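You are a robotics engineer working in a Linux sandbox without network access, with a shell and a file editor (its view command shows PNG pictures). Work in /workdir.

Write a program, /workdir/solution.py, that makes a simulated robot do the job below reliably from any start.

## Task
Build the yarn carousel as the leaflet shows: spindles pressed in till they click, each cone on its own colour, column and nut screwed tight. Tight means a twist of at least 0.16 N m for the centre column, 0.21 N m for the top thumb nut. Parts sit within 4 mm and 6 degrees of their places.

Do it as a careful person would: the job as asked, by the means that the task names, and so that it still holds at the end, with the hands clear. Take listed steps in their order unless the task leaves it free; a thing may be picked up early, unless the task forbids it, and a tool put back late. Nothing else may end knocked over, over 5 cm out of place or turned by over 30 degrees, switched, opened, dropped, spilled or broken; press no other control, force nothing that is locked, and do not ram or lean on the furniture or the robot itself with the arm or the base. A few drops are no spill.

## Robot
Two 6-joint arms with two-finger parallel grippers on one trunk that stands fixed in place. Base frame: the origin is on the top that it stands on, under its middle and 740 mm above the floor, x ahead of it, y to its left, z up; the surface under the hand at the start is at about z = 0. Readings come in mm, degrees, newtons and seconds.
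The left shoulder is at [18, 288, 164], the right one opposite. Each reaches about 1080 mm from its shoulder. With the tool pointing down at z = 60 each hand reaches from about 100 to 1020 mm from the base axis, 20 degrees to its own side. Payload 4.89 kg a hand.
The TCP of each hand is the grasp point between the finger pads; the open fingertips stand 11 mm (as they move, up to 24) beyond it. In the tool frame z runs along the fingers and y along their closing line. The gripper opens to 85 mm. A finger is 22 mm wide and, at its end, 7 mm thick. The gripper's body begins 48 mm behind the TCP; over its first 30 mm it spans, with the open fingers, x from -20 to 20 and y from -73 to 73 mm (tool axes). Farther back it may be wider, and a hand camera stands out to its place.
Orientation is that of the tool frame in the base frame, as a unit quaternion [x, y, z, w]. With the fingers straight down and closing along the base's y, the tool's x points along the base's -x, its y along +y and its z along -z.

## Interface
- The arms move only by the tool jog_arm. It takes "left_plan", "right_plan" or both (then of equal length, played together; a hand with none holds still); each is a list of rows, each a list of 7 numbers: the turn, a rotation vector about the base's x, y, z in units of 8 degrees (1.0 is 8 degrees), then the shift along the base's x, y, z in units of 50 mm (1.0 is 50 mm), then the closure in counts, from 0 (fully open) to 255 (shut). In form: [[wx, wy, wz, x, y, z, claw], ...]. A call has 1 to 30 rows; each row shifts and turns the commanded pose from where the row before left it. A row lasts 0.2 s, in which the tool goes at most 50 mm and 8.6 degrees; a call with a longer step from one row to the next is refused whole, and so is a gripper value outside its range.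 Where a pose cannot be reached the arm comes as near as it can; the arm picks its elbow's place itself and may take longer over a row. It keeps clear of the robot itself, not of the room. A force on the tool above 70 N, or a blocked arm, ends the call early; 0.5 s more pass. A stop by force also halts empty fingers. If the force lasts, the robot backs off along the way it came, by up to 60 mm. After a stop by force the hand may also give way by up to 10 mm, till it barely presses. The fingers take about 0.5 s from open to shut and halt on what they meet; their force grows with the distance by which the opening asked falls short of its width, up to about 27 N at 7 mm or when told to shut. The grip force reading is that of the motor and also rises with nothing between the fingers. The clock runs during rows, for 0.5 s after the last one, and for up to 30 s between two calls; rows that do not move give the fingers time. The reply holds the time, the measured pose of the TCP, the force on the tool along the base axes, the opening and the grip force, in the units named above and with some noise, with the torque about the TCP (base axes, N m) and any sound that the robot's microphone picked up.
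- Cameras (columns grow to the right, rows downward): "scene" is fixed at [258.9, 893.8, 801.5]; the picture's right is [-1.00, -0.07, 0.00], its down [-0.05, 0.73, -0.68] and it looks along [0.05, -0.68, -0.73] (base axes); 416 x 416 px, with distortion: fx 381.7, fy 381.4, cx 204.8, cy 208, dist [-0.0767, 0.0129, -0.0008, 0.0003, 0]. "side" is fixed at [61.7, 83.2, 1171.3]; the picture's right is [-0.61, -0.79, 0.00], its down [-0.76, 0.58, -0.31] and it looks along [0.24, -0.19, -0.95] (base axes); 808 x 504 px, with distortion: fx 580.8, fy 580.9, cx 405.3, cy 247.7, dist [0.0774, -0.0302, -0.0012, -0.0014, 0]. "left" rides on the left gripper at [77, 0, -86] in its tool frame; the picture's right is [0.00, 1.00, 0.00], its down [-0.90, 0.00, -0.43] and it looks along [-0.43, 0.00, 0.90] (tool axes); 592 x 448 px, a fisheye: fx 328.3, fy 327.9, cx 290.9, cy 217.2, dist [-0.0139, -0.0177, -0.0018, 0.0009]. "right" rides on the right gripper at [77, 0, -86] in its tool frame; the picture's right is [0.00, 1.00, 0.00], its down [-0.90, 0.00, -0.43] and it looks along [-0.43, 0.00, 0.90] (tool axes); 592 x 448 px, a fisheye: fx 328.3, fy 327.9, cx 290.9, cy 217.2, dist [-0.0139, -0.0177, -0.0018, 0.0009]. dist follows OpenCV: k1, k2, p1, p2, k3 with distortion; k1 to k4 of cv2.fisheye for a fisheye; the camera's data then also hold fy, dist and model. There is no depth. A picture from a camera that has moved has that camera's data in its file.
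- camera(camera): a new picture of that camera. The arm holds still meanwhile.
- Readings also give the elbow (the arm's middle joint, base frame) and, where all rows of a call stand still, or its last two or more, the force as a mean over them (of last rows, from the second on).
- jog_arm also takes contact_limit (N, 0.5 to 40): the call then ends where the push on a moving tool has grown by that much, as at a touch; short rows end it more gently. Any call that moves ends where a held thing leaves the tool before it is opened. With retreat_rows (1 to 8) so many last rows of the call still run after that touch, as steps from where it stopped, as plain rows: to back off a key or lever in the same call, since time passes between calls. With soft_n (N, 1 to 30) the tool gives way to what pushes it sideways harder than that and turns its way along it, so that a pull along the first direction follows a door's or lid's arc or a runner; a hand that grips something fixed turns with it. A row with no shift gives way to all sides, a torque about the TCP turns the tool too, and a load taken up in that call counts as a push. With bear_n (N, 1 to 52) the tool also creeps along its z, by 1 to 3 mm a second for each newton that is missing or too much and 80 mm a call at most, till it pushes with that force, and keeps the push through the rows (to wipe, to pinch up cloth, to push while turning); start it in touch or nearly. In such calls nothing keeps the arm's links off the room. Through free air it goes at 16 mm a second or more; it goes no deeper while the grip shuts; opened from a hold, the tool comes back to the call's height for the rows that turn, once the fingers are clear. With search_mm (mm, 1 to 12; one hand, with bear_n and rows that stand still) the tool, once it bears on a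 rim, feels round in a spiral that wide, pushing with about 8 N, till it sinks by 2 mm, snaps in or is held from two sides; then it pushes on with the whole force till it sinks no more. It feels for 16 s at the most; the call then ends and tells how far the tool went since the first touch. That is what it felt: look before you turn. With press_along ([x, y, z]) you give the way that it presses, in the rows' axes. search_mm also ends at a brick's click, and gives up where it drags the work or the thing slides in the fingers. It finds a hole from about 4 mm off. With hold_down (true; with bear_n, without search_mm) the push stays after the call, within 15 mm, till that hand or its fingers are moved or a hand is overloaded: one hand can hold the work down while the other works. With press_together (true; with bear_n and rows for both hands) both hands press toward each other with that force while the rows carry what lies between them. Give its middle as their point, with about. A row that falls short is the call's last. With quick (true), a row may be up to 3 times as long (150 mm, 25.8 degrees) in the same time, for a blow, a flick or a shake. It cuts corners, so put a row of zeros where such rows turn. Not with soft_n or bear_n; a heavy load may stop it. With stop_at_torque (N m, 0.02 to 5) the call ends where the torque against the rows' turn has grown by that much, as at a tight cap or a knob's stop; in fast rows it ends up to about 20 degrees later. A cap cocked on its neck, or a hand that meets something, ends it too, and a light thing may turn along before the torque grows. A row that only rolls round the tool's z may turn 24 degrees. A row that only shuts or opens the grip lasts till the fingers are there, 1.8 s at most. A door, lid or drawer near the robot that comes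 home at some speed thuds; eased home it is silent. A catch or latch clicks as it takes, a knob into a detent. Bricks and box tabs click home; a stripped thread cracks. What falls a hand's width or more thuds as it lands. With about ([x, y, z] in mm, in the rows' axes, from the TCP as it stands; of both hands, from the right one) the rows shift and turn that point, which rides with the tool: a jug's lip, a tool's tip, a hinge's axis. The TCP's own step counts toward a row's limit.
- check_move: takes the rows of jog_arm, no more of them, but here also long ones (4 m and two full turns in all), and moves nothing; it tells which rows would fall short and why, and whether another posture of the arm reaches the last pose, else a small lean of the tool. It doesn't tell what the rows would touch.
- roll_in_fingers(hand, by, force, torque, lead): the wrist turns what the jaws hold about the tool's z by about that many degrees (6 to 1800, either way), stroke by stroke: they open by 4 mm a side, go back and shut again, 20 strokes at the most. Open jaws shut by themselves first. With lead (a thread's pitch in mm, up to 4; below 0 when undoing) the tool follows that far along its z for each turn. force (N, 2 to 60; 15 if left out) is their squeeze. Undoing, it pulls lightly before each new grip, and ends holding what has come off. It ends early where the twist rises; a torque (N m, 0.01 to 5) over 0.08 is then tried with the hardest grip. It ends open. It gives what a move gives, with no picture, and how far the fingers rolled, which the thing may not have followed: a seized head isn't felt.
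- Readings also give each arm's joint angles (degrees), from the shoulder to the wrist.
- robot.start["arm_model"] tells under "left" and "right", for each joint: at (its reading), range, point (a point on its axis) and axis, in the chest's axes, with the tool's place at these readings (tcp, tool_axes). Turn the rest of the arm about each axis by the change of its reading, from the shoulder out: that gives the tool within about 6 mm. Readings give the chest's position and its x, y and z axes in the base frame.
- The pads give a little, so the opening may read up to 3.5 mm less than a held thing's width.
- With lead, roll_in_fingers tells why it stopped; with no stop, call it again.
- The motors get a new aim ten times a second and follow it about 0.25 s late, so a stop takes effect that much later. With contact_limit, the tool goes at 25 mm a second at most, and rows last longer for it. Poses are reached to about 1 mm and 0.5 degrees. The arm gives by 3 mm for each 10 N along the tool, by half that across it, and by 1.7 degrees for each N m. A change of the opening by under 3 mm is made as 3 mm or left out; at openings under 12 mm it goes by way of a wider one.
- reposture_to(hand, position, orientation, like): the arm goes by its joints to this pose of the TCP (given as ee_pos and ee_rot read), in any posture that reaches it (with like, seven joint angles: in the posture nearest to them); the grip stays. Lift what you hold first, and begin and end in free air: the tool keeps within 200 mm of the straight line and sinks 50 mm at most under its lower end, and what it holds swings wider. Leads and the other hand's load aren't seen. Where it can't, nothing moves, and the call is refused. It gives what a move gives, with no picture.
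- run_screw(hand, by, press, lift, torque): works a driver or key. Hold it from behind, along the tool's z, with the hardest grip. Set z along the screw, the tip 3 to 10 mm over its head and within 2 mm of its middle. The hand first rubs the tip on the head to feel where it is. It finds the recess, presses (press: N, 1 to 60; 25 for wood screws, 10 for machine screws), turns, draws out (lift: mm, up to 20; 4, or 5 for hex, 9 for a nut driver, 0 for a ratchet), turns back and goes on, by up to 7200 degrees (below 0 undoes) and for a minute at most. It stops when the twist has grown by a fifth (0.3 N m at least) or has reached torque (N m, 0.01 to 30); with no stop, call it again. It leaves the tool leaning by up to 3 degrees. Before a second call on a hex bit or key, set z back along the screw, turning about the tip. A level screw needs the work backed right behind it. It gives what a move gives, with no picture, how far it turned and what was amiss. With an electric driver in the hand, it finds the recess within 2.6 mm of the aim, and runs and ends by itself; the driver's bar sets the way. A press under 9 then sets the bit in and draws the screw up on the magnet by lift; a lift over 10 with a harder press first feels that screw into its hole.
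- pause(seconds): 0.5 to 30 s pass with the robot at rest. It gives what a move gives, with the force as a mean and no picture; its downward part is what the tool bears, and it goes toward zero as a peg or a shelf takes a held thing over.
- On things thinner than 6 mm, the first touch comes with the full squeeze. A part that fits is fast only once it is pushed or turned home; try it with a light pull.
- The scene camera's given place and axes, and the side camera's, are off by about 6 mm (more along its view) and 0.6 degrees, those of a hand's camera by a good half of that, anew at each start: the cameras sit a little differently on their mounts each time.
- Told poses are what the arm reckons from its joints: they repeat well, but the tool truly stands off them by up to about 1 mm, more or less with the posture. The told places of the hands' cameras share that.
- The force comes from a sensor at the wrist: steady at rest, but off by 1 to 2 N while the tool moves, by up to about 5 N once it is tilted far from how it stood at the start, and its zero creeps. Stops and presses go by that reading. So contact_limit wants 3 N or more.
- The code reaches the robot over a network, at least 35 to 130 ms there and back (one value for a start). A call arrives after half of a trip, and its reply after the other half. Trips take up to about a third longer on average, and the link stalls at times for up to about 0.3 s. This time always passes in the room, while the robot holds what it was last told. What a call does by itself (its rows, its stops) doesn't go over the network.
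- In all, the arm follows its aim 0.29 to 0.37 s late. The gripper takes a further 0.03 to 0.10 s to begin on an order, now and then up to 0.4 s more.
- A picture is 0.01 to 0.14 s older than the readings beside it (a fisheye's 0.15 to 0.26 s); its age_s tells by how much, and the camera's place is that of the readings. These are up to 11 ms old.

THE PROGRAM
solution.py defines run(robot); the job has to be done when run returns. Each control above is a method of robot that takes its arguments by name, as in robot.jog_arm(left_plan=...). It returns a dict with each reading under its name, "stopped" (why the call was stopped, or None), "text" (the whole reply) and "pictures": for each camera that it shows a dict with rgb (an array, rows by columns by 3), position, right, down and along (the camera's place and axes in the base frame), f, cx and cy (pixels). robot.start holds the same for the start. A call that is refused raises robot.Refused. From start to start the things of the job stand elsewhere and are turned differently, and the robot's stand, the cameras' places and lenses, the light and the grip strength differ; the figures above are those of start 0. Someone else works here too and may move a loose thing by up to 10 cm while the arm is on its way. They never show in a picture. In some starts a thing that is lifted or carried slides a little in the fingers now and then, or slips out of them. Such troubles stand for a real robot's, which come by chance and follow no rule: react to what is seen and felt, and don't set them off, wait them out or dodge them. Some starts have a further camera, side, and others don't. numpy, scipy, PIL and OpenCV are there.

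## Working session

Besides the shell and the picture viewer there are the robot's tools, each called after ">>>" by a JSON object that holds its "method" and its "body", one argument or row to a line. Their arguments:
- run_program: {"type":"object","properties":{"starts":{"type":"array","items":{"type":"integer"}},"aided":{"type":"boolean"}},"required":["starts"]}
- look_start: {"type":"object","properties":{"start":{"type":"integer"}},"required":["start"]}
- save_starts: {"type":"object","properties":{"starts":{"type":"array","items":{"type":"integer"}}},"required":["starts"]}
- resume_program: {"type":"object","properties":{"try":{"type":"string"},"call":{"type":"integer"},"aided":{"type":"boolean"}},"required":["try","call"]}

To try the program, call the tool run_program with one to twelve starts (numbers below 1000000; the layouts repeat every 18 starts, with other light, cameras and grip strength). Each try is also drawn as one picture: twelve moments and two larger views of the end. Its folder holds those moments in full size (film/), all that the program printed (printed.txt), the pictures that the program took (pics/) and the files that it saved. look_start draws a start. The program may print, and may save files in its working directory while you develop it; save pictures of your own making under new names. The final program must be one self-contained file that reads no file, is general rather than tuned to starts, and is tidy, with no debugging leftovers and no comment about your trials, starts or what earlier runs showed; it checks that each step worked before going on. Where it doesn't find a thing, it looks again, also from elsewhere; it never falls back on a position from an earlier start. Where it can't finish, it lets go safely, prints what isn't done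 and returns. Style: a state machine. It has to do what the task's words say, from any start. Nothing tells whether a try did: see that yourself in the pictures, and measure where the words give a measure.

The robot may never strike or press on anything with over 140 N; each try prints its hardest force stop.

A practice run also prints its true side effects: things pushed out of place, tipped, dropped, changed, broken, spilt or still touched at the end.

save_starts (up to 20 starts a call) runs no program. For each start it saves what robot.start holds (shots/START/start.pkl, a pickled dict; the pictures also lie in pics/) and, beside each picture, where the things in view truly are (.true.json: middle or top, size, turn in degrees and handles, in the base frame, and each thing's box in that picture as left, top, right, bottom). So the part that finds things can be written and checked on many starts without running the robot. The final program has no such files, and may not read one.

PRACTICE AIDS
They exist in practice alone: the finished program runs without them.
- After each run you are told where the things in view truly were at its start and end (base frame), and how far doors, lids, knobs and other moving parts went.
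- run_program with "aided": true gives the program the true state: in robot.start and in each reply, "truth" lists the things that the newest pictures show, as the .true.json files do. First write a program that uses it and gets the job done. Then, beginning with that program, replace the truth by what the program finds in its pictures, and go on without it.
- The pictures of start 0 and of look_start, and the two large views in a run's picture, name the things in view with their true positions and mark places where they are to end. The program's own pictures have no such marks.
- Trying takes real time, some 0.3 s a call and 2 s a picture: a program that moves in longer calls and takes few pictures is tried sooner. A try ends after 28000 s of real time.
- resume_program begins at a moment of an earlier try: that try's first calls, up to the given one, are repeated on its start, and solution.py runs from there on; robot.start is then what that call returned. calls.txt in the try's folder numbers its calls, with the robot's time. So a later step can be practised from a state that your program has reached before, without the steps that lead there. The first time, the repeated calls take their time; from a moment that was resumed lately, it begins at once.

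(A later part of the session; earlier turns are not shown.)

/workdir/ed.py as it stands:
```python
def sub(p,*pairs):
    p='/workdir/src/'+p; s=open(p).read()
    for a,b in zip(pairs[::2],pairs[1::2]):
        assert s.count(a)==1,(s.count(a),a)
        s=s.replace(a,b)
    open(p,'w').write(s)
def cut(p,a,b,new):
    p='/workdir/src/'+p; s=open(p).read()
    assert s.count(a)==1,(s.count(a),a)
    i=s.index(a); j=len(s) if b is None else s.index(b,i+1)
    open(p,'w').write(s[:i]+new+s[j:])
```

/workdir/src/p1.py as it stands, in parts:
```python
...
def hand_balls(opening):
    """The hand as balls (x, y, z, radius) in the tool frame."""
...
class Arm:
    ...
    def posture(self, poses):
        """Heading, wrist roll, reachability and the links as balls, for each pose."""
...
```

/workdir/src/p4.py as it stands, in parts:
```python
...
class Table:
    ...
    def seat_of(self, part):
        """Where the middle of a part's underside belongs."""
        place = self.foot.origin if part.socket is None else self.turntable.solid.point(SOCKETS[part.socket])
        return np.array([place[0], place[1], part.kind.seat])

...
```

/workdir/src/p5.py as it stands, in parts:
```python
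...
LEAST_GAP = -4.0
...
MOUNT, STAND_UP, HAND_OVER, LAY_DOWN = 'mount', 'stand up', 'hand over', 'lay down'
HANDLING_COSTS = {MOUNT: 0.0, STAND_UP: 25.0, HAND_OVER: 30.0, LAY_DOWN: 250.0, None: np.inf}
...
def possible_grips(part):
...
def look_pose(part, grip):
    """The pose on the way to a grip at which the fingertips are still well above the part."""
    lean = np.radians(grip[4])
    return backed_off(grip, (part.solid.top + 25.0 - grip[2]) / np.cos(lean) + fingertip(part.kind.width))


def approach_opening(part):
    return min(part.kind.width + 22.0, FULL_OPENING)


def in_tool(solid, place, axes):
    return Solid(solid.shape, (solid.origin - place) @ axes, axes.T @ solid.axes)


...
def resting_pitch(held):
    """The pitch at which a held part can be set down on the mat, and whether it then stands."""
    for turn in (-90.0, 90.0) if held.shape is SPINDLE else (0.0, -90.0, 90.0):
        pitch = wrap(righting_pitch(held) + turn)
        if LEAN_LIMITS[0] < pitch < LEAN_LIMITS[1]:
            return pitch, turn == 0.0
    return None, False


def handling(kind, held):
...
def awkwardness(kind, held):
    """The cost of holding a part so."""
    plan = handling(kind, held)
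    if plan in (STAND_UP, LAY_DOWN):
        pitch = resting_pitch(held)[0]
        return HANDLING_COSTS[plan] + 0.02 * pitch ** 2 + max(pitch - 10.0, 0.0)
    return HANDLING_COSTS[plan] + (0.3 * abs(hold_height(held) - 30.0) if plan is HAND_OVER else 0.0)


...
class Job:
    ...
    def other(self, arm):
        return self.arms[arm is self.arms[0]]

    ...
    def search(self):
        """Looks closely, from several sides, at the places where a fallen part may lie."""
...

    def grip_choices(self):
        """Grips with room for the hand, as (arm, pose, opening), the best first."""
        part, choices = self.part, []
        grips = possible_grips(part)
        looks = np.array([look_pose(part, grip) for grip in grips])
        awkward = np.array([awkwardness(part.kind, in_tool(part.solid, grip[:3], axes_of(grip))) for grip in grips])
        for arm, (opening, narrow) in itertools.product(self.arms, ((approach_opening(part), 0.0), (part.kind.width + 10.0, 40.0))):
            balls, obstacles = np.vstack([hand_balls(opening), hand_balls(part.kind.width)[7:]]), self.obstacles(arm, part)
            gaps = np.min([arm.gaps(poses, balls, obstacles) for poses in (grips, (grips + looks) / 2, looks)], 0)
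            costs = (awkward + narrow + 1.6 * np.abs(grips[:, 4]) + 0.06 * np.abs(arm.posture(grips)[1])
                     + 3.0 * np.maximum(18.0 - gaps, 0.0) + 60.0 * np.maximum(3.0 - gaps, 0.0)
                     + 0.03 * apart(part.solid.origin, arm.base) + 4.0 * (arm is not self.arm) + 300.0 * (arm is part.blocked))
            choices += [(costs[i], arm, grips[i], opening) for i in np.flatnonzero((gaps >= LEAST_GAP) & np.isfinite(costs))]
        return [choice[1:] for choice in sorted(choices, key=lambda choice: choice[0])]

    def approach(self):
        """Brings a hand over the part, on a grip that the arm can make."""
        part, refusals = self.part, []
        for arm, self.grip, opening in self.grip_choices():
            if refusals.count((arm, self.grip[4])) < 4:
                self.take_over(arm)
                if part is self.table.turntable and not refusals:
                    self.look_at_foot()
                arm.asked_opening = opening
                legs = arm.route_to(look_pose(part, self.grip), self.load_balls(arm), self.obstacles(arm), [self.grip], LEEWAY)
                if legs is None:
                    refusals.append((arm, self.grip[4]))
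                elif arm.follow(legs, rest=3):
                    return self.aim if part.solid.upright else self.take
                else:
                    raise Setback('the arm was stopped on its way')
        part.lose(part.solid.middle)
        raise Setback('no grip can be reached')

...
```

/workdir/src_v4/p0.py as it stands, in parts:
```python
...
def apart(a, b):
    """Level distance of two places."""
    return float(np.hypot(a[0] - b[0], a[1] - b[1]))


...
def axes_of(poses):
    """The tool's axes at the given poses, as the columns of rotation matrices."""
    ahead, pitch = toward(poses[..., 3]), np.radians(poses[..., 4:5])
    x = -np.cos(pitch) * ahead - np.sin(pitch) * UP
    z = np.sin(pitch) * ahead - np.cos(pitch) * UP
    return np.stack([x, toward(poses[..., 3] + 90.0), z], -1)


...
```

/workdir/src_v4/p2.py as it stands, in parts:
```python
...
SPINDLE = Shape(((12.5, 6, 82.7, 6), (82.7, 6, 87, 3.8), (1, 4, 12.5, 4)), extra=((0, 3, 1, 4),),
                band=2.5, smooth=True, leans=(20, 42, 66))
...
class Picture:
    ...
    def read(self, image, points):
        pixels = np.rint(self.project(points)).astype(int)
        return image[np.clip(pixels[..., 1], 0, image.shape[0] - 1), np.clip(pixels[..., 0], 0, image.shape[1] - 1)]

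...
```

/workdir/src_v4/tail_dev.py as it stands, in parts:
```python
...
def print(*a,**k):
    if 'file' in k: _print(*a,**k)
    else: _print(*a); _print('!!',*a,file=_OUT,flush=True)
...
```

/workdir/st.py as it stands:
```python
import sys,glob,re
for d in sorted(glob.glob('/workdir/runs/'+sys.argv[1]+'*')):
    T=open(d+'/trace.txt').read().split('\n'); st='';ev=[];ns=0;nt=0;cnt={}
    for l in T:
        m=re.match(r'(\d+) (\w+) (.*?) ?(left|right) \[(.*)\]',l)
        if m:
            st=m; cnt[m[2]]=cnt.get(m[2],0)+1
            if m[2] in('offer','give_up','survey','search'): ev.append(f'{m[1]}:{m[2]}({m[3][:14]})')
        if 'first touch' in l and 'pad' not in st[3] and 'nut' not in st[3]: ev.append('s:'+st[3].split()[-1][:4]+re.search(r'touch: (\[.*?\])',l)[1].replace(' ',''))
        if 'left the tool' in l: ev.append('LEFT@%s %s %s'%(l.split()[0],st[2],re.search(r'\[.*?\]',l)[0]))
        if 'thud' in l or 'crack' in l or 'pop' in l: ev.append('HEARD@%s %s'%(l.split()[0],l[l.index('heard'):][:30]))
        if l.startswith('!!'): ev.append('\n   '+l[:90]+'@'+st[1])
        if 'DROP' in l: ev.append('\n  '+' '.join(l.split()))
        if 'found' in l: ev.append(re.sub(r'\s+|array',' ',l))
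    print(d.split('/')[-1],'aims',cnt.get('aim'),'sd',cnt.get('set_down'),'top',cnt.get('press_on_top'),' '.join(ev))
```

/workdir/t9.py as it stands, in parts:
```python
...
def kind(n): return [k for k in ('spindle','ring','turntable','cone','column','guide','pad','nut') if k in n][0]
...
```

```bash
cd /workdir && cat > e13.py <<'EOF'
from ed import *
sub('p5.py',
"for turn in (-90.0, 90.0) if held.shape is SPINDLE else (0.0, -90.0, 90.0):",
"for turn in (-90.0, 90.0, 0.0) if held.shape is SPINDLE else (0.0, -90.0, 90.0):",
"""    if plan in (STAND_UP, LAY_DOWN):
        pitch = resting_pitch(held)[0]
        return HANDLING_COSTS[plan] + 0.02 * pitch ** 2 + max(pitch - 10.0, 0.0)
""","""    if plan in (STAND_UP, LAY_DOWN):
        pitch = resting_pitch(held)[0]
        return HANDLING_COSTS[plan] + 0.02 * pitch ** 2 + max(pitch - 10.0, 0.0) + 100.0 * (held.shape is SPINDLE)
""")
cut('p5.py',"    def grip_choices(self):","    def approach(self):",'''    def mounting_cost(self, arm):
        """The cost of leaving it to this arm to bring the part to its seat."""
        cramped = apart(self.table.seat_of(self.part), self.other(arm).base) < 345.0
        return 60.0 * cramped + 300.0 * (arm is self.part.blocked)

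    def grip_choices(self):
        """Grips with room for the hand, as (arm, pose, opening), the best first."""
        part, choices = self.part, []
        grips = possible_grips(part)
        looks = np.array([look_pose(part, grip) for grip in grips])
        holds = [in_tool(part.solid, grip[:3], axes_of(grip)) for grip in grips]
        awkward = np.array([awkwardness(part.kind, held) for held in holds])
        handed_over = np.array([handling(part.kind, held) is HAND_OVER for held in holds])
        openings = ((approach_opening(part), 0.0), (part.kind.width + 10.0, 40.0))
        for arm, (opening, narrow) in itertools.product(self.arms, openings):
            balls = np.vstack([hand_balls(opening), hand_balls(part.kind.width)[7:]])
            obstacles = self.obstacles(arm, part)
            gaps = np.min([arm.gaps(poses, balls, obstacles) for poses in (grips, (grips + looks) / 2, looks)], 0)
            costs = (awkward + narrow + 1.6 * np.abs(grips[:, 4]) + 0.06 * np.abs(arm.posture(grips)[1])
                     + 3.0 * np.maximum(18.0 - gaps, 0.0) + 60.0 * np.maximum(3.0 - gaps, 0.0)
                     + 0.03 * apart(part.solid.origin, arm.base) + 4.0 * (arm is not self.arm)
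                     + np.where(handed_over, self.mounting_cost(self.other(arm)), self.mounting_cost(arm)))
            usable = np.flatnonzero((gaps >= LEAST_GAP) & np.isfinite(costs))
            choices += [(costs[i], arm, grips[i], opening) for i in usable]
        return [choice[1:] for choice in sorted(choices, key=lambda choice: choice[0])]

''')
EOF
python3 e13.py && ./mk.sh && python3 - <<'EOF'
import glob,re
# foot places per layout
seen={}
for d in sorted(glob.glob('/workdir/runs/0[23]*_start*')):
    k=int(d.split('start')[-1])
    try: T=open(d+'/trace.txt').read()
    except: continue
    m=re.search(r'insert thrust ring \w+ \[ *([-\d.]+) +([-\d.]+)',T)
    if m: seen.setdefault(k%18,[]).append((k,round(float(m[1])),round(float(m[2]))))
for k in sorted(seen): print(k,seen[k])
EOF
```

```text
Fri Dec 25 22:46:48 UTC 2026
0 [(36, 372, 72), (54, 372, 72)]
1 [(37, 306, 80), (55, 306, 80)]
2 [(38, 245, -48), (56, 245, -48)]
3 [(39, 175, -13), (57, 174, -12)]
4 [(40, 214, 145), (58, 215, 144), (58, 214, 144)]
5 [(41, 190, -46), (59, 190, -46)]
6 [(24, 248, 44), (42, 248, 46), (60, 248, 45)]
7 [(25, 242, 76), (43, 242, 76), (61, 242, 75)]
8 [(26, 383, 132), (44, 384, 132), (62, 385, 132)]
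9 [(27, 361, 57), (45, 360, 58), (63, 361, 56)]
10 [(28, 282, 84), (46, 282, 83), (64, 281, 84)]
11 [(29, 323, -90), (47, 324, -92), (65, 324, -90)]
12 [(30, 185, 109), (48, 188, 108), (48, 188, 108), (66, 186, 109)]
13 [(31, 361, -54), (49, 362, -52), (67, 362, -54)]
14 [(32, 304, -126), (50, 303, -125), (68, 302, -126)]
15 [(33, 274, -58), (51, 272, -57), (69, 273, -58)]
16 [(34, 283, -108), (52, 283, -108), (70, 284, -108)]
17 [(35, 282, 6), (53, 282, 6)]
```

>>> {"method": "run_program", "body": {
  "starts": [71,72,73,74,75,76,77,78,79,80,81,84],
  "aided": false
}}

```text
start 71: the program ran to its end; ended at 1259 s after 538 calls; force stops 0; side effects: none; picture: runs/033_start71/film.png
truly, at the start (base frame, mm): iron foot middle [283.0, 7.0, 34.0], turned 6.0 degrees; thrust ring middle [251.0, 441.0, 4.0], turned 95.0 degrees; turntable middle [302.0, 249.0, 17.0], turned -111.0 degrees; yarn cone middle [415.0, 8.0, 32.0], turned -25.0 degrees; yarn cone middle [165.0, -145.0, 32.0], turned 22.0 degrees; yarn cone middle [394.0, -487.0, 32.0], turned -134.0 degrees; yarn cone middle [206.0, -226.0, 32.0], turned -24.0 degrees; yarn cone middle [528.0, -285.0, 32.0], turned 3.0 degrees; yarn cone middle [106.0, -42.0, 32.0], turned 27.0 degrees; yarn guide middle [542.0, 417.0, 8.0], turned 80.0 degrees; felt needle pad middle [514.0, -394.0, 8.0], turned -46.0 degrees; centre column middle [522.0, 278.0, 64.0], turned 8.0 degrees; cone spindle middle [402.0, -217.0, 56.0], turned -27.0 degrees; cone spindle middle [383.0, -255.0, 56.0], turned -27.0 degrees; cone spindle middle [364.0, -292.0, 56.0], turned -27.0 degrees; cone spindle middle [345.0, -330.0, 56.0], turned -27.0 degrees
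truly, at the end (base frame, mm): iron foot middle [283.0, 7.0, 34.0], turned 6.0 degrees; turntable middle [283.0, 7.0, 37.0], turned -137.0 degrees; yarn cone middle [238.0, -34.0, 68.0], turned 54.0 degrees; yarn cone middle [297.0, -53.0, 68.0], turned -6.0 degrees; yarn cone middle [342.0, -11.0, 68.0], turned -62.0 degrees; yarn cone middle [329.0, 50.0, 68.0], turned 66.0 degrees; yarn cone middle [270.0, 68.0, 68.0], turned -60.0 degrees; yarn cone middle [223.0, 26.0, 68.0], turned -38.0 degrees; yarn guide middle [283.0, 7.0, 148.0], turned -16.0 degrees; felt needle pad middle [283.0, 7.0, 164.0], turned 17.0 degrees; centre column middle [283.0, 7.0, 119.0], turned -34.0 degrees; cone spindle middle [237.0, -35.0, 68.0], turned -21.0 degrees; cone spindle middle [297.0, -54.0, 68.0], turned -28.0 degrees; cone spindle middle [342.0, -12.0, 68.0], turned -35.0 degrees; cone spindle middle [329.0, 49.0, 68.0], turned -21.0 degrees; cone spindle middle [270.0, 68.0, 68.0], turned -20.0 degrees
The carousel is built.

start 72: the program ran to its end; ended at 1403 s after 594 calls; force stops 0; side effects: none; picture: runs/033_start72/film.png
truly, at the start (base frame, mm): iron foot middle [372.0, 73.0, 34.0], turned -5.0 degrees; thrust ring middle [326.0, 562.0, 4.0], turned -24.0 degrees; turntable middle [250.0, 345.0, 17.0], turned -84.0 degrees; yarn cone middle [218.0, 33.0, 32.0], turned -105.0 degrees; yarn cone middle [137.0, -294.0, 32.0], turned 117.0 degrees; yarn cone middle [634.0, -176.0, 32.0], turned -30.0 degrees; yarn cone middle [254.0, -335.0, 32.0], turned 9.0 degrees; yarn cone middle [109.0, 68.0, 32.0], turned -72.0 degrees; yarn cone middle [133.0, -111.0, 32.0], turned -108.0 degrees; yarn guide middle [549.0, 450.0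, 8.0], turned 4.0 degrees; felt needle pad middle [336.0, -129.0, 8.0], turned -169.0 degrees; centre column middle [463.0, 314.0, 64.0], turned -33.0 degrees; cone spindle middle [420.0, -115.0, 56.0], turned 8.0 degrees; cone spindle middle [426.0, -156.0, 56.0], turned 8.0 degrees; cone spindle middle [432.0, -198.0, 56.0], turned 8.0 degrees; cone spindle middle [438.0, -239.0, 56.0], turned 8.0 degrees
truly, at the end (base frame, mm): iron foot middle [371.0, 73.0, 34.0], turned -5.0 degrees; thrust ring middle [371.0, 72.0, 16.0], turned -109.0 degrees; turntable middle [372.0, 73.0, 37.0], turned -139.0 degrees; yarn cone middle [325.0, 32.0, 68.0], turned -62.0 degrees; yarn cone middle [384.0, 12.0, 68.0], turned 90.0 degrees; yarn cone middle [431.0, 53.0, 68.0], turned 58.0 degrees; yarn cone middle [418.0, 114.0, 68.0], turned 134.0 degrees; yarn cone middle [360.0, 133.0, 68.0], turned 18.0 degrees; yarn cone middle [313.0, 93.0, 68.0], turned -88.0 degrees; yarn guide middle [372.0, 73.0, 148.0], turned -20.0 degrees; felt needle pad middle [372.0, 73.0, 164.0], turned -150.0 degrees; centre column middle [371.0, 73.0, 119.0], turned -62.0 degrees; cone spindle middle [325.0, 32.0, 68.0], turned 30.0 degrees; cone spindle middle [384.0, 12.0, 68.0], turned -25.0 degrees; cone spindle middle [431.0, 53.0, 68.0], turned -29.0 degrees; cone spindle middle [418.0, 114.0, 68.0], turned 104.0 degrees
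The carousel is built.

start 73: the program ran to its end; ended at 1279 s after 571 calls; force stops 0; side effects: none; picture: runs/033_start73/film.png
truly, at the start (base frame, mm): iron foot middle [306.0, 79.0, 34.0], turned 4.0 degrees; thrust ring middle [219.0, 501.0, 4.0], turned 56.0 degrees; turntable middle [261.0, 314.0, 17.0], turned 30.0 degrees; yarn cone middle [252.0, -312.0, 32.0], turned 104.0 degrees; yarn cone middle [257.0, -48.0, 32.0], turned -147.0 degrees; yarn cone middle [522.0, -257.0, 32.0], turned 41.0 degrees; yarn cone middle [95.0, -93.0, 32.0], turned 142.0 degrees; yarn cone middle [314.0, -199.0, 32.0], turned -87.0 degrees; yarn cone middle [552.0, -383.0, 32.0], turned -87.0 degrees; yarn guide middle [384.0, 555.0, 8.0], turned -151.0 degrees; felt needle pad middle [384.0, -359.0, 8.0], turned -141.0 degrees; centre column middle [527.0, 344.0, 64.0], turned 28.0 degrees; cone spindle middle [435.0, -75.0, 56.0], turned 0.0 degrees; cone spindle middle [435.0, -117.0, 56.0], turned 0.0 degrees; cone spindle middle [435.0, -159.0, 56.0], turned 0.0 degrees; cone spindle middle [435.0, -201.0, 56.0], turned 0.0 degrees
truly, at the end (base frame, mm): iron foot middle [306.0, 80.0, 34.0], turned 4.0 degrees; turntable middle [306.0, 80.0, 37.0], turned 4.0 degrees; yarn cone middle [368.0, 83.0, 68.0], turned -173.0 degrees; yarn cone middle [334.0, 135.0, 68.0], turned -68.0 degrees; yarn cone middle [272.0, 131.0, 68.0], turned 67.0 degrees; yarn cone middle [245.0, 76.0, 68.0], turned 132.0 degrees; yarn cone middle [278.0, 23.0, 68.0], turned -132.0 degrees; yarn cone middle [341.0, 28.0, 68.0], turned -31.0 degrees; yarn guide middle [306.0, 80.0, 148.0], turned 121.0 degrees; felt needle pad middle [306.0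, 80.0, 164.0], turned -81.0 degrees; centre column middle [306.0, 80.0, 119.0], turned -12.0 degrees; cone spindle middle [368.0, 84.0, 68.0], turned 48.0 degrees; cone spindle middle [333.0, 135.0, 68.0], turned -17.0 degrees; cone spindle middle [272.0, 131.0, 68.0], turned -17.0 degrees; cone spindle middle [244.0, 76.0, 68.0], turned -12.0 degrees; cone spindle middle [279.0, 24.0, 68.0], turned -24.0 degrees
The carousel is built.

start 74: the program ran to its end; ended at 1436 s after 623 calls; force stops 0; side effects: none; picture: runs/033_start74/film.png
truly, at the start (base frame, mm): iron foot middle [245.0, -48.0, 34.0], turned -1.0 degrees; thrust ring middle [236.0, 394.0, 4.0], turned -135.0 degrees; turntable middle [130.0, 216.0, 17.0], turned -18.0 degrees; yarn cone middle [418.0, -382.0, 32.0], turned 172.0 degrees; yarn cone middle [389.0, -71.0, 32.0], turned 33.0 degrees; yarn cone middle [384.0, -155.0, 32.0], turned 49.0 degrees; yarn cone middle [88.0, -125.0, 32.0], turned 123.0 degrees; yarn cone middle [237.0, -330.0, 32.0], turned 22.0 degrees; yarn cone middle [521.0, -253.0, 32.0], turned 19.0 degrees; yarn guide middle [471.0, 367.0, 8.0], turned -20.0 degrees; felt needle pad middle [495.0, -403.0, 8.0], turned -46.0 degrees; centre column middle [385.0, 218.0, 64.0], turned 31.0 degrees; cone spindle middle [340.0, -232.0, 56.0], turned -5.0 degrees; cone spindle middle [336.0, -274.0, 56.0], turned -5.0 degrees; cone spindle middle [333.0, -316.0, 56.0], turned -5.0 degrees; cone spindle middle [330.0, -358.0, 56.0], turned -5.0 degrees
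truly, at the end (base frame, mm): iron foot middle [245.0, -48.0, 34.0], turned -1.0 degrees; thrust ring middle [245.0, -48.0, 16.0], turned 147.0 degrees; turntable middle [245.0, -48.0, 37.0], turned -39.0 degrees; yarn cone middle [294.0, -87.0, 68.0], turned -135.0 degrees; yarn cone middle [303.0, -26.0, 68.0], turned 89.0 degrees; yarn cone middle [255.0, 14.0, 68.0], turned 28.0 degrees; yarn cone middle [197.0, -9.0, 68.0], turned 120.0 degrees; yarn cone middle [187.0, -70.0, 68.0], turned 108.0 degrees; yarn cone middle [236.0, -109.0, 68.0], turned 16.0 degrees; yarn guide middle [245.0, -48.0, 148.0], turned -42.0 degrees; felt needle pad middle [245.0, -48.0, 164.0], turned 14.0 degrees; centre column middle [245.0, -48.0, 119.0], turned -12.0 degrees; cone spindle middle [294.0, -86.0, 68.0], turned -35.0 degrees; cone spindle middle [303.0, -25.0, 68.0], turned -18.0 degrees; cone spindle middle [255.0, 14.0, 68.0], turned 120.0 degrees; cone spindle middle [197.0, -9.0, 68.0], turned 124.0 degrees
felt pad: the carry was cut short
felt pad: the carry was cut short
The carousel is built.

start 75: the program ran to its end; ended at 1276 s after 535 calls; force stops 0; side effects: none; picture: runs/033_start75/film.png
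truly, at the start (base frame, mm): iron foot middle [175.0, -12.0, 34.0], turned -90.0 degrees; thrust ring middle [310.0, 390.0, 4.0], turned -75.0 degrees; turntable middle [256.0, 184.0, 17.0], turned 4.0 degrees; yarn cone middle [259.0, -131.0, 32.0], turned 88.0 degrees; yarn cone middle [441.0, 29.0, 32.0], turned 27.0 degrees; yarn cone middle [349.0, -446.0, 32.0], turned -91.0 degrees; yarn cone middle [320.0, 18.0, 32.0], turned 30.0 degrees; yarn cone middle [610.0, -340.0, 32.0], turned 127.0 degrees; yarn cone middle [178.0, -208.0, 32.0], turned 134.0 degrees; yarn guide middle [536.0, 401.0, 8.0], turned -62.0 degrees; felt needle pad middle [531.0, -258.0, 8.0], turned 9.0 degrees; centre column middle [435.0, 186.0, 64.0], turned -28.0 degrees; cone spindle middle [452.0, -97.0, 56.0], turned -10.0 degrees; cone spindle middle [445.0, -139.0, 56.0], turned -10.0 degrees; cone spindle middle [437.0, -180.0, 56.0], turned -10.0 degrees; cone spindle middle [430.0, -221.0, 56.0], turned -10.0 degrees
truly, at the end (base frame, mm): iron foot middle [175.0, -12.0, 34.0], turned -90.0 degrees; thrust ring middle [175.0, -12.0, 16.0], turned -161.0 degrees; turntable middle [175.0, -11.0, 37.0], turned -27.0 degrees; yarn cone middle [230.0, -39.0, 68.0], turned 99.0 degrees; yarn cone middle [227.0, 22.0, 68.0], turned 98.0 degrees; yarn cone middle [172.0, 51.0, 68.0], turned -58.0 degrees; yarn cone middle [120.0, 17.0, 68.0], turned -167.0 degrees; yarn cone middle [123.0, -45.0, 68.0], turned -122.0 degrees; yarn cone middle [178.0, -73.0, 68.0], turned 113.0 degrees; yarn guide middle [174.0, -12.0, 148.0], turned -146.0 degrees; felt needle pad middle [175.0, -12.0, 164.0], turned 59.0 degrees; centre column middle [175.0, -12.0, 119.0], turned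 -71.0 degrees; cone spindle middle [230.0, -39.0, 68.0], turned -25.0 degrees; cone spindle middle [227.0, 23.0, 68.0], turned -11.0 degrees; cone spindle middle [171.0, 51.0, 68.0], turned -4.0 degrees; cone spindle middle [120.0, 17.0, 68.0], turned 122.0 degrees
The carousel is built.

start 76: the program ran to its end; ended at 1429 s after 643 calls; force stops 0; side effects: none; picture: runs/033_start76/film.png
truly, at the start (base frame, mm): iron foot middle [214.0, 144.0, 34.0], turned -175.0 degrees; thrust ring middle [153.0, 579.0, 4.0], turned 29.0 degrees; turntable middle [272.0, 391.0, 17.0], turned 86.0 degrees; yarn cone middle [364.0, 168.0, 32.0], turned -42.0 degrees; yarn cone middle [130.0, -51.0, 32.0], turned 151.0 degrees; yarn cone middle [156.0, -149.0, 32.0], turned 123.0 degrees; yarn cone middle [277.0, -207.0, 32.0], turned 32.0 degrees; yarn cone middle [340.0, 78.0, 32.0], turned -171.0 degrees; yarn cone middle [544.0, -203.0, 32.0], turned 165.0 degrees; yarn guide middle [295.0, 591.0, 8.0], turned -70.0 degrees; felt needle pad middle [183.0, -263.0, 8.0], turned 109.0 degrees; centre column middle [520.0, 335.0, 64.0], turned -31.0 degrees; cone spindle middle [393.0, -27.0, 56.0], turned 1.0 degrees; cone spindle middle [393.0, -69.0, 56.0], turned 1.0 degrees; cone spindle middle [394.0, -111.0, 56.0], turned 1.0 degrees; cone spindle middle [394.0, -153.0, 56.0], turned 1.0 degrees
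truly, at the end (base frame, mm): iron foot middle [214.0, 145.0, 34.0], turned -175.0 degrees; turntable middle [214.0, 145.0, 37.0], turned 22.0 degrees; yarn cone middle [272.0, 168.0, 68.0], turned -73.0 degrees; yarn cone middle [223.0, 206.0, 68.0], turned -167.0 degrees; yarn cone middle [165.0, 182.0, 68.0], turned 58.0 degrees; yarn cone middle [156.0, 121.0, 68.0], turned 60.0 degrees; yarn cone middle [206.0, 83.0, 68.0], turned -171.0 degrees; yarn cone middle [263.0, 107.0, 68.0], turned -90.0 degrees; yarn guide middle [214.0, 144.0, 148.0], turned -100.0 degrees; felt needle pad middle [214.0, 145.0, 164.0], turned 173.0 degrees; centre column middle [214.0, 145.0, 119.0], turned -141.0 degrees; cone spindle middle [271.0, 168.0, 68.0], turned 49.0 degrees; cone spindle middle [222.0, 206.0, 68.0], turned 53.0 degrees; cone spindle middle [165.0, 183.0, 68.0], turned 48.0 degrees; cone spindle middle [157.0, 121.0, 68.0], turned 28.0 degrees; cone spindle middle [206.0, 84.0, 68.0], turned -5.0 degrees
turntable: the hand was stopped
yellow cone: the carry was cut short
yarn guide: the carry was cut short
The carousel is built.

start 77: the program ran to its end; ended at 1311 s after 552 calls; force stops 0; side effects: none; picture: runs/033_start77/film.png
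truly, at the start (base frame, mm): iron foot middle [190.0, -47.0, 34.0], turned 176.0 degrees; thrust ring middle [449.0, 24.0, 4.0], turned 118.0 degrees; turntable middle [199.0, 221.0, 17.0], turned 171.0 degrees; yarn cone middle [192.0, -400.0, 32.0], turned -78.0 degrees; yarn cone middle [518.0, -415.0, 32.0], turned 12.0 degrees; yarn cone middle [548.0, -324.0, 32.0], turned 52.0 degrees; yarn cone middle [254.0, -293.0, 32.0], turned 16.0 degrees; yarn cone middle [163.0, -563.0, 32.0], turned -108.0 degrees; yarn cone middle [251.0, -177.0, 32.0], turned -112.0 degrees; yarn guide middle [415.0, 325.0, 8.0], turned 177.0 degrees; felt needle pad middle [368.0, -445.0, 8.0], turned -31.0 degrees; centre column middle [412.0, 214.0, 64.0], turned 18.0 degrees; cone spindle middle [428.0, -79.0, 56.0], turned -8.0 degrees; cone spindle middle [422.0, -121.0, 56.0], turned -8.0 degrees; cone spindle middle [416.0, -162.0, 56.0], turned -8.0 degrees; cone spindle middle [410.0, -204.0, 56.0], turned -8.0 degrees
truly, at the end (base frame, mm): iron foot middle [190.0, -47.0, 34.0], turned 176.0 degrees; thrust ring middle [190.0, -47.0, 16.0], turned 88.0 degrees; turntable middle [190.0, -47.0, 37.0], turned 136.0 degrees; yarn cone middle [145.0, -4.0, 68.0], turned -57.0 degrees; yarn cone middle [131.0, -64.0, 68.0], turned 106.0 degrees; yarn cone middle [175.0, -107.0, 68.0], turned 38.0 degrees; yarn cone middle [236.0, -91.0, 68.0], turned 52.0 degrees; yarn cone middle [250.0, -31.0, 68.0], turned 12.0 degrees; yarn cone middle [206.0, 13.0, 68.0], turned 173.0 degrees; yarn guide middle [190.0, -47.0, 148.0], turned 137.0 degrees; felt needle pad middle [190.0, -47.0, 164.0], turned 50.0 degrees; centre column middle [190.0, -47.0, 119.0], turned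 -27.0 degrees; cone spindle middle [146.0, -4.0, 68.0], turned 14.0 degrees; cone spindle middle [131.0, -64.0, 68.0], turned -1.0 degrees; cone spindle middle [175.0, -107.0, 68.0], turned -31.0 degrees; cone spindle middle [235.0, -91.0, 68.0], turned -19.0 degrees
The carousel is built.

start 78: the program ran to its end; ended at 1235 s after 526 calls; force stops 0; side effects: none; picture: runs/033_start78/film.png
truly, at the start (base frame, mm): iron foot middle [248.0, 45.0, 34.0], turned 179.0 degrees; thrust ring middle [487.0, 407.0, 4.0], turned -131.0 degrees; turntable middle [306.0, 284.0, 17.0], turned 16.0 degrees; yarn cone middle [345.0, -116.0, 32.0], turned -33.0 degrees; yarn cone middle [532.0, -316.0, 32.0], turned 80.0 degrees; yarn cone middle [463.0, -336.0, 32.0], turned 117.0 degrees; yarn cone middle [292.0, -406.0, 32.0], turned 12.0 degrees; yarn cone middle [346.0, -248.0, 32.0], turned 79.0 degrees; yarn cone middle [117.0, -194.0, 32.0], turned -119.0 degrees; yarn guide middle [212.0, 501.0, 8.0], turned 99.0 degrees; felt needle pad middle [463.0, -456.0, 8.0], turned -107.0 degrees; centre column middle [461.0, 279.0, 64.0], turned 5.0 degrees; cone spindle middle [442.0, -63.0, 56.0], turned -2.0 degrees; cone spindle middle [441.0, -105.0, 56.0], turned -2.0 degrees; cone spindle middle [439.0, -146.0, 56.0], turned -2.0 degrees; cone spindle middle [437.0, -188.0, 56.0], turned -2.0 degrees
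truly, at the end (base frame, mm): iron foot middle [248.0, 45.0, 34.0], turned 179.0 degrees; thrust ring middle [247.0, 45.0, 16.0], turned 170.0 degrees; turntable middle [248.0, 46.0, 37.0], turned -32.0 degrees; yarn cone middle [301.0, 13.0, 68.0], turned -20.0 degrees; yarn cone middle [303.0, 75.0, 68.0], turned 169.0 degrees; yarn cone middle [250.0, 107.0, 68.0], turned 146.0 degrees; yarn cone middle [196.0, 80.0, 68.0], turned 91.0 degrees; yarn cone middle [193.0, 18.0, 68.0], turned 175.0 degrees; yarn cone middle [245.0, -16.0, 68.0], turned 179.0 degrees; yarn guide middle [248.0, 45.0, 148.0], turned -34.0 degrees; felt needle pad middle [247.0, 45.0, 164.0], turned -23.0 degrees; centre column middle [248.0, 45.0, 119.0], turned -44.0 degrees; cone spindle middle [300.0, 13.0, 68.0], turned 27.0 degrees; cone spindle middle [303.0, 74.0, 68.0], turned 32.0 degrees; cone spindle middle [250.0, 108.0, 68.0], turned -16.0 degrees; cone spindle middle [195.0, 79.0, 68.0], turned -10.0 degrees
The carousel is built.

start 79: the program ran to its end; ended at 752 s after 418 calls; force stops 0; side effects: none; picture: runs/033_start79/film.png
truly, at the start (base frame, mm): iron foot middle [241.0, 76.0, 34.0], turned 5.0 degrees; thrust ring middle [485.0, 144.0, 4.0], turned 179.0 degrees; turntable middle [246.0, 490.0, 17.0], turned -5.0 degrees; yarn cone middle [81.0, -235.0, 32.0], turned 93.0 degrees; yarn cone middle [448.0, -12.0, 32.0], turned 56.0 degrees; yarn cone middle [115.0, -315.0, 32.0], turned -123.0 degrees; yarn cone middle [264.0, -347.0, 32.0], turned 15.0 degrees; yarn cone middle [289.0, -58.0, 32.0], turned -73.0 degrees; yarn cone middle [340.0, -241.0, 32.0], turned -177.0 degrees; yarn guide middle [462.0, 523.0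, 8.0], turned 11.0 degrees; felt needle pad middle [214.0, -64.0, 8.0], turned -27.0 degrees; centre column middle [419.0, 391.0, 64.0], turned 4.0 degrees; cone spindle middle [418.0, -95.0, 56.0], turned -1.0 degrees; cone spindle middle [417.0, -137.0, 56.0], turned -1.0 degrees; cone spindle middle [416.0, -179.0, 56.0], turned -1.0 degrees; cone spindle middle [416.0, -221.0, 56.0], turned -1.0 degrees
truly, at the end (base frame, mm): iron foot middle [241.0, 76.0, 34.0], turned 5.0 degrees; thrust ring middle [242.0, 77.0, 16.0], turned 152.0 degrees; turntable middle [242.0, 77.0, 37.0], turned -85.0 degrees; yarn cone middle [247.0, 15.0, 68.0], turned 50.0 degrees; yarn cone middle [298.0, 50.0, 68.0], turned 72.0 degrees; yarn cone middle [293.0, 113.0, 68.0], turned -90.0 degrees; yarn cone middle [264.0, -347.0, 32.0], turned 15.0 degrees; yarn cone middle [289.0, -58.0, 32.0], turned -73.0 degrees; yarn cone middle [340.0, -241.0, 32.0], turned -177.0 degrees; yarn guide middle [462.0, 523.0, 8.0], turned 11.0 degrees; felt needle pad middle [214.0, -64.0, 8.0], turned -27.0 degrees; centre column middle [419.0, 391.0, 64.0], turned 4.0 degrees; cone spindle middle [247.0, 15.0, 68.0], turned 23.0 degrees; cone spindle middle [298.0, 50.0, 68.0], turned -17.0 degrees; cone spindle middle [292.0, 112.0, 68.0], turned -12.0 degrees; cone spindle middle [236.0, 138.0, 68.0], turned 43.0 degrees
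green cone: there is no bare place to set it down
green cone: there is no bare place to set it down
green cone: there is no bare place to set it down
green cone: there is no bare place to set it down
green cone: there is no bare place to set it down
green cone: there is no bare place to set it down
green cone: there is no bare place to set it down
green cone: there is no bare place to set it down
green cone: there is no bare place to set it down
green cone: there is no bare place to set it down
green cone: there is no bare place to set it down
green cone: there is no bare place to set it down
green cone: there is no bare place to set it down
green cone: there is no bare place to set it down
green cone: there is no bare place to set it down
Not done: green cone, blue cone, purple cone, centre column, yarn guide, felt pad, thumb nut

start 80: the program ran to its end; ended at 1256 s after 585 calls; force stops 0; side effects: none; picture: runs/033_start80/film.png
truly, at the start (base frame, mm): iron foot middle [384.0, 132.0, 34.0], turned 0.0 degrees; thrust ring middle [451.0, 308.0, 4.0], turned 7.0 degrees; turntable middle [122.0, 208.0, 17.0], turned -161.0 degrees; yarn cone middle [102.0, -203.0, 32.0], turned 29.0 degrees; yarn cone middle [245.0, 42.0, 32.0], turned 88.0 degrees; yarn cone middle [141.0, -292.0, 32.0], turned -108.0 degrees; yarn cone middle [247.0, -253.0, 32.0], turned 57.0 degrees; yarn cone middle [352.0, -177.0, 32.0], turned -20.0 degrees; yarn cone middle [375.0, -301.0, 32.0], turned 153.0 degrees; yarn guide middle [330.0, 603.0, 8.0], turned -116.0 degrees; felt needle pad middle [199.0, -95.0, 8.0], turned -28.0 degrees; centre column middle [502.0, 400.0, 64.0], turned -18.0 degrees; cone spindle middle [459.0, -59.0, 56.0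], turned -5.0 degrees; cone spindle middle [455.0, -100.0, 56.0], turned -5.0 degrees; cone spindle middle [451.0, -142.0, 56.0], turned -5.0 degrees; cone spindle middle [448.0, -184.0, 56.0], turned -5.0 degrees
truly, at the end (base frame, mm): iron foot middle [384.0, 132.0, 34.0], turned 0.0 degrees; thrust ring middle [384.0, 132.0, 16.0], turned -11.0 degrees; turntable middle [384.0, 133.0, 37.0], turned -158.0 degrees; yarn cone middle [326.0, 110.0, 68.0], turned 69.0 degrees; yarn cone middle [376.0, 71.0, 68.0], turned 40.0 degrees; yarn cone middle [433.0, 95.0, 68.0], turned -139.0 degrees; yarn cone middle [441.0, 157.0, 68.0], turned 132.0 degrees; yarn cone middle [393.0, 195.0, 68.0], turned -42.0 degrees; yarn cone middle [336.0, 171.0, 68.0], turned -158.0 degrees; yarn guide middle [384.0, 132.0, 148.0], turned -160.0 degrees; felt needle pad middle [384.0, 132.0, 164.0], turned -18.0 degrees; centre column middle [384.0, 132.0, 119.0], turned -57.0 degrees; cone spindle middle [326.0, 109.0, 68.0], turned 45.0 degrees; cone spindle middle [375.0, 71.0, 68.0], turned 66.0 degrees; cone spindle middle [433.0, 94.0, 68.0], turned -38.0 degrees; cone spindle middle [441.0, 156.0, 68.0], turned -28.0 degrees
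The carousel is built.

start 81: the program ran to its end; ended at 1325 s after 577 calls; force stops 0; side effects: none; picture: runs/033_start81/film.png
truly, at the start (base frame, mm): iron foot middle [361.0, 57.0, 34.0], turned -95.0 degrees; thrust ring middle [250.0, 552.0, 4.0], turned 5.0 degrees; turntable middle [276.0, 290.0, 17.0], turned 51.0 degrees; yarn cone middle [222.0, 78.0, 32.0], turned -4.0 degrees; yarn cone middle [255.0, -74.0, 32.0], turned -9.0 degrees; yarn cone middle [268.0, -307.0, 32.0], turned 44.0 degrees; yarn cone middle [572.0, -308.0, 32.0], turned 166.0 degrees; yarn cone middle [319.0, -404.0, 32.0], turned -133.0 degrees; yarn cone middle [50.0, -204.0, 32.0], turned -156.0 degrees; yarn guide middle [527.0, 471.0, 8.0], turned -43.0 degrees; felt needle pad middle [313.0, -182.0, 8.0], turned -171.0 degrees; centre column middle [435.0, 205.0, 64.0], turned -19.0 degrees; cone spindle middle [400.0, -107.0, 56.0], turned 3.0 degrees; cone spindle middle [402.0, -149.0, 56.0], turned 3.0 degrees; cone spindle middle [405.0, -191.0, 56.0], turned 3.0 degrees; cone spindle middle [407.0, -233.0, 56.0], turned 3.0 degrees
truly, at the end (base frame, mm): iron foot middle [361.0, 57.0, 34.0], turned -96.0 degrees; thrust ring middle [361.0, 57.0, 16.0], turned -144.0 degrees; turntable middle [361.0, 57.0, 37.0], turned 20.0 degrees; yarn cone middle [419.0, 78.0, 68.0], turned -6.0 degrees; yarn cone middle [372.0, 119.0, 68.0], turned -56.0 degrees; yarn cone middle [313.0, 98.0, 68.0], turned 92.0 degrees; yarn cone middle [303.0, 36.0, 68.0], turned -134.0 degrees; yarn cone middle [351.0, -4.0, 68.0], turned -115.0 degrees; yarn cone middle [409.0, 18.0, 68.0], turned -168.0 degrees; yarn guide middle [360.0,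 57.0, 148.0], turned -99.0 degrees; felt needle pad middle [360.0, 57.0, 164.0], turned -137.0 degrees; centre column middle [361.0, 57.0, 119.0], turned -37.0 degrees; cone spindle middle [419.0, 79.0, 68.0], turned 49.0 degrees; cone spindle middle [371.0, 118.0, 68.0], turned -24.0 degrees; cone spindle middle [313.0, 97.0, 68.0], turned -23.0 degrees; cone spindle middle [302.0, 36.0, 68.0], turned -16.0 degrees
thrust ring: the hand was stopped
thrust ring: the carry was cut short
The carousel is built.

start 84: the program ran to its end; ended at 1212 s after 525 calls; force stops 0; side effects: none; picture: runs/033_start84/film.png
truly, at the start (base frame, mm): iron foot middle [186.0, 108.0, 34.0], turned 94.0 degrees; thrust ring middle [249.0, 467.0, 4.0], turned 160.0 degrees; turntable middle [341.0, 307.0, 17.0], turned 88.0 degrees; yarn cone middle [380.0, 79.0, 32.0], turned 163.0 degrees; yarn cone middle [536.0, -233.0, 32.0], turned -46.0 degrees; yarn cone middle [256.0, -300.0, 32.0], turned -175.0 degrees; yarn cone middle [330.0, -143.0, 32.0], turned -16.0 degrees; yarn cone middle [629.0, -303.0, 32.0], turned -61.0 degrees; yarn cone middle [213.0, -214.0, 32.0], turned -26.0 degrees; yarn guide middle [424.0, 497.0, 8.0], turned 8.0 degrees; felt needle pad middle [353.0, -226.0, 8.0], turned -43.0 degrees; centre column middle [486.0, 352.0, 64.0], turned -18.0 degrees; cone spindle middle [435.0, -75.0, 56.0], turned 0.0 degrees; cone spindle middle [435.0, -117.0, 56.0], turned 0.0 degrees; cone spindle middle [435.0, -159.0, 56.0], turned 0.0 degrees; cone spindle middle [435.0, -201.0, 56.0], turned 0.0 degrees
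truly, at the end (base frame, mm): iron foot middle [186.0, 109.0, 34.0], turned 93.0 degrees; turntable middle [186.0, 109.0, 37.0], turned 42.0 degrees; yarn cone middle [232.0, 150.0, 68.0], turned 172.0 degrees; yarn cone middle [173.0, 169.0, 68.0], turned 20.0 degrees; yarn cone middle [127.0, 128.0, 68.0], turned -115.0 degrees; yarn cone middle [141.0, 67.0, 68.0], turned 67.0 degrees; yarn cone middle [200.0, 48.0, 68.0], turned -48.0 degrees; yarn cone middle [245.0, 90.0, 68.0], turned 28.0 degrees; yarn guide middle [186.0, 108.0, 148.0], turned -78.0 degrees; felt needle pad middle [186.0, 109.0, 164.0], turned -57.0 degrees; centre column middle [186.0, 109.0, 119.0], turned -79.0 degrees; cone spindle middle [232.0, 150.0, 68.0], turned 44.0 degrees; cone spindle middle [173.0, 169.0, 68.0], turned 43.0 degrees; cone spindle middle [127.0, 127.0, 68.0], turned 24.0 degrees; cone spindle middle [140.0, 67.0, 68.0], turned -2.0 degrees; cone spindle middle [199.0, 48.0, 68.0], turned -16.0 degrees
The carousel is built.
```

```bash
cd /workdir && cp -r src src_v5 && python3 st.py 033 | cut -c1-250 | grep -v "no bare" ; n=$(grep -n "approach green cone" runs/033_start79/trace.txt | head -1 | cut -d: -f1); sed -n "$n,+45p" runs/033_start79/trace.txt | cut -c1-220
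```

```text
033_start71 aims 20 sd 2 top 6 s:ring[-0.2,0.0,-40.0] 
   !! The carousel is built.@538
033_start72 aims 21 sd 3 top 6 
   !! The carousel is built.@594
033_start73 aims 23 sd 4 top 6 
   !! The carousel is built.@571
033_start74 aims 24 sd 4 top 6 s:ring[-0.4,0.3,-39.8] s:turn[-0.3,0.6,-12.0] s:colu[-0.4,0.7,-6.1] LEFT@502 carry [493.1, -379.4, 168.5] HEARD@502 heard: thud / stopped in row 8 
   !! felt pad: the carry was cut short@500 504:search(felt pad)  found ( ([ 495.9, -403.3, 0. ]),  ([ 0., 0., 100.])) LEFT@529 carry [457.0, -257.7, 186.5] HEARD@529 heard: thud / stopped in row 1 
   !! felt pad: the carry was cut short@527 531:search(felt pad)  found ( ([ 481.1, -325. , 0. ]),  ([ 0., 0., 100.])) 
   !! The carousel is built.@623
033_start75 aims 20 sd 2 top 6 
   !! The carousel is built.@535
033_start76 aims 25 sd 4 top 6 s:ring[-0.5,1.3,-40.8] LEFT@127 take [460.6, 479.6, 70.4] 
   !! turntable: the hand was stopped@122 129:search(turntable)  found ( ([460.3, 479.6, 0. ]),  ([ 0., 0., 100.])) LEFT@377 carry [155.6, -148.3, 180.9] 
   !! yellow cone: the carry was cut short@375 379:search(yellow cone)  found ( ([ 154.9, -146.4, 0. ]),  ([ 0., 0., 100.])) s:colu[-1.6,0.3,-6.6] LEFT@524 carry [339.1, 511.9, 186.2] HEARD@524 heard: thud / stopped in row 1 
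   !! yarn guide: the carry was cut short@522 526:search(yarn guide)  found ( ([323.2, 549.6, 0. ]),  ([ 0., 0., 100.])) 
   !! The carousel is built.@643
033_start77 aims 21 sd 3 top 6 
   !! The carousel is built.@552
033_start78 aims 20 sd 2 top 6 s:turn[-0.4,0.6,-32.0] s:colu[0.0,-0.2,0.0] 
   !! The carousel is built.@526
033_start79 aims 16 sd 18 top 6 s:ring[-0.1,1.2,0.1] s:turn[-0.3,0.9,0.0] 
   !! Not done: green cone, blue cone, purple cone, centre column, yarn guide, felt pad, thum@418
033_start80 aims 21 sd 3 top 6 s:turn[-0.2,0.7,-32.1] s:colu[-1.5,0.1,-6.2] 
   !! The carousel is built.@585
033_start81 aims 22 sd 2 top 6 LEFT@72 take [250.2, 552.5, 54.1] 
   !! thrust ring: the hand was stopped@67 75:search(thrust ring)  found ( ([237.6, 559.8, 0. ]),  ([ 0., 0., 100.])) LEFT@116 carry [449.4, 343.8, 202.2] HEARD@116 heard: thud / stopped in row 1 
   !! thrust ring: the carry was cut short@114 121:search(thrust ring)  found ( ([449.5, 346.7, 0. ]),  ([ 0., 0., 100.])) 
   !! The carousel is built.@577
033_start84 aims 21 sd 2 top 6 
   !! The carousel is built.@525
395 approach green cone right [ 292.6  113.4  145.  -259.1    0.5]
      check ['left hand would fall short: row 14, 15, 16, 17 (row 14: the arm would meet the other arm; short by 59.0 mm and 0.0 degrees; no cle']
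      check ["right hand would fall short: row 14, 15, 16, 17 (row 14: the arm would meet the robot's body; short by 5.0 mm and 0.0 degrees; no "]
      check ["right hand would fall short: row 14, 15, 16, 17 (row 14: the arm would meet the robot's body; short by 4.0 mm and 0.0 degrees; no "]
      check ["right hand would fall short: row 14, 15, 16, 17 (row 14: the arm would meet the robot's body; short by 6.0 mm and 0.0 degrees; no "]
      check ["right hand would fall short: row 14, 15, 16, 17 (row 14: the arm would meet the robot's body; short by 4.0 mm and 0.0 degrees; no "]
405 aim green cone left [ 270.2 -364.9  111.4  -75.   -15. ]
   pic 70
406 take green cone left [ 270.2 -364.9  111.4  -75.   -15. ]
      408 left 701.8 [267.9, -348.6, 51.8] F [-1.0, -0.9, 0.4] op 56.0 [8.0] 
   pic 71
      410 left 703.5 [266.2, -351.2, 52.9] F [-1.2, -0.9, 0.4] op 56.0 [8.0] 
   pic 72
      413 left 708.3 [266.3, -351.2, 82.8] F [-1.1, -0.9, 0.1] op 33.2 [12.0] 
      held [-8.5  0.  52.4] -14.5 under 29.9 op 33.2
413 carry green cone left [ 266.2 -350.5   83.3  -74.7  -14.5]
413 set_down green cone left [ 266.2 -350.5   83.3  -74.7  -14.5]
      cpu 50
!! green cone: there is no bare place to set it down
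413 recover green cone left [ 266.2 -350.5   83.3  -74.7  -14.5]
413 carry green cone left [ 266.3 -351.2   82.8  -74.7  -14.5]
413 set_down green cone left [ 266.3 -351.2   82.8  -74.7  -14.5]
      cpu 51
!! green cone: there is no bare place to set it down
413 recover green cone left [ 266.3 -351.2   82.8  -74.7  -14.5]
413 carry green cone left [ 266.3 -351.2   82.8  -74.7  -14.5]
413 set_down green cone left [ 266.3 -351.2   82.8  -74.7  -14.5]
      cpu 46
!! green cone: there is no bare place to set it down
413 recover green cone left [ 266.3 -351.2   82.8  -74.7  -14.5]
413 carry green cone left [ 266.3 -351.2   82.8  -74.7  -14.5]
413 set_down green cone left [ 266.3 -351.2   82.8  -74.7  -14.5]
      cpu 43
!! green cone: there is no bare place to set it down
413 recover green cone left [ 266.3 -351.2   82.8  -74.7  -14.5]
413 set_down green cone left [ 266.3 -351.2   82.8  -74.7  -14.5]
      cpu 44
!! green cone: there is no bare place to set it down
413 recover green cone left [ 266.3 -351.2   82.8  -74.7  -14.5]
413 carry green cone left [ 266.3 -351.2   82.8  -74.7  -14.5]
413 set_down green cone left [ 266.3 -351.2   82.8  -74.7  -14.5]
      cpu 45
!! green cone: there is no bare place to set it down
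413 recover green cone left [ 266.3 -351.2   82.8  -74.7  -14.5]
413 carry green cone left [ 266.3 -351.2   82.8  -74.7  -14.5]
413 set_down green cone left [ 266.3 -351.2   82.8  -74.7  -14.5]
```

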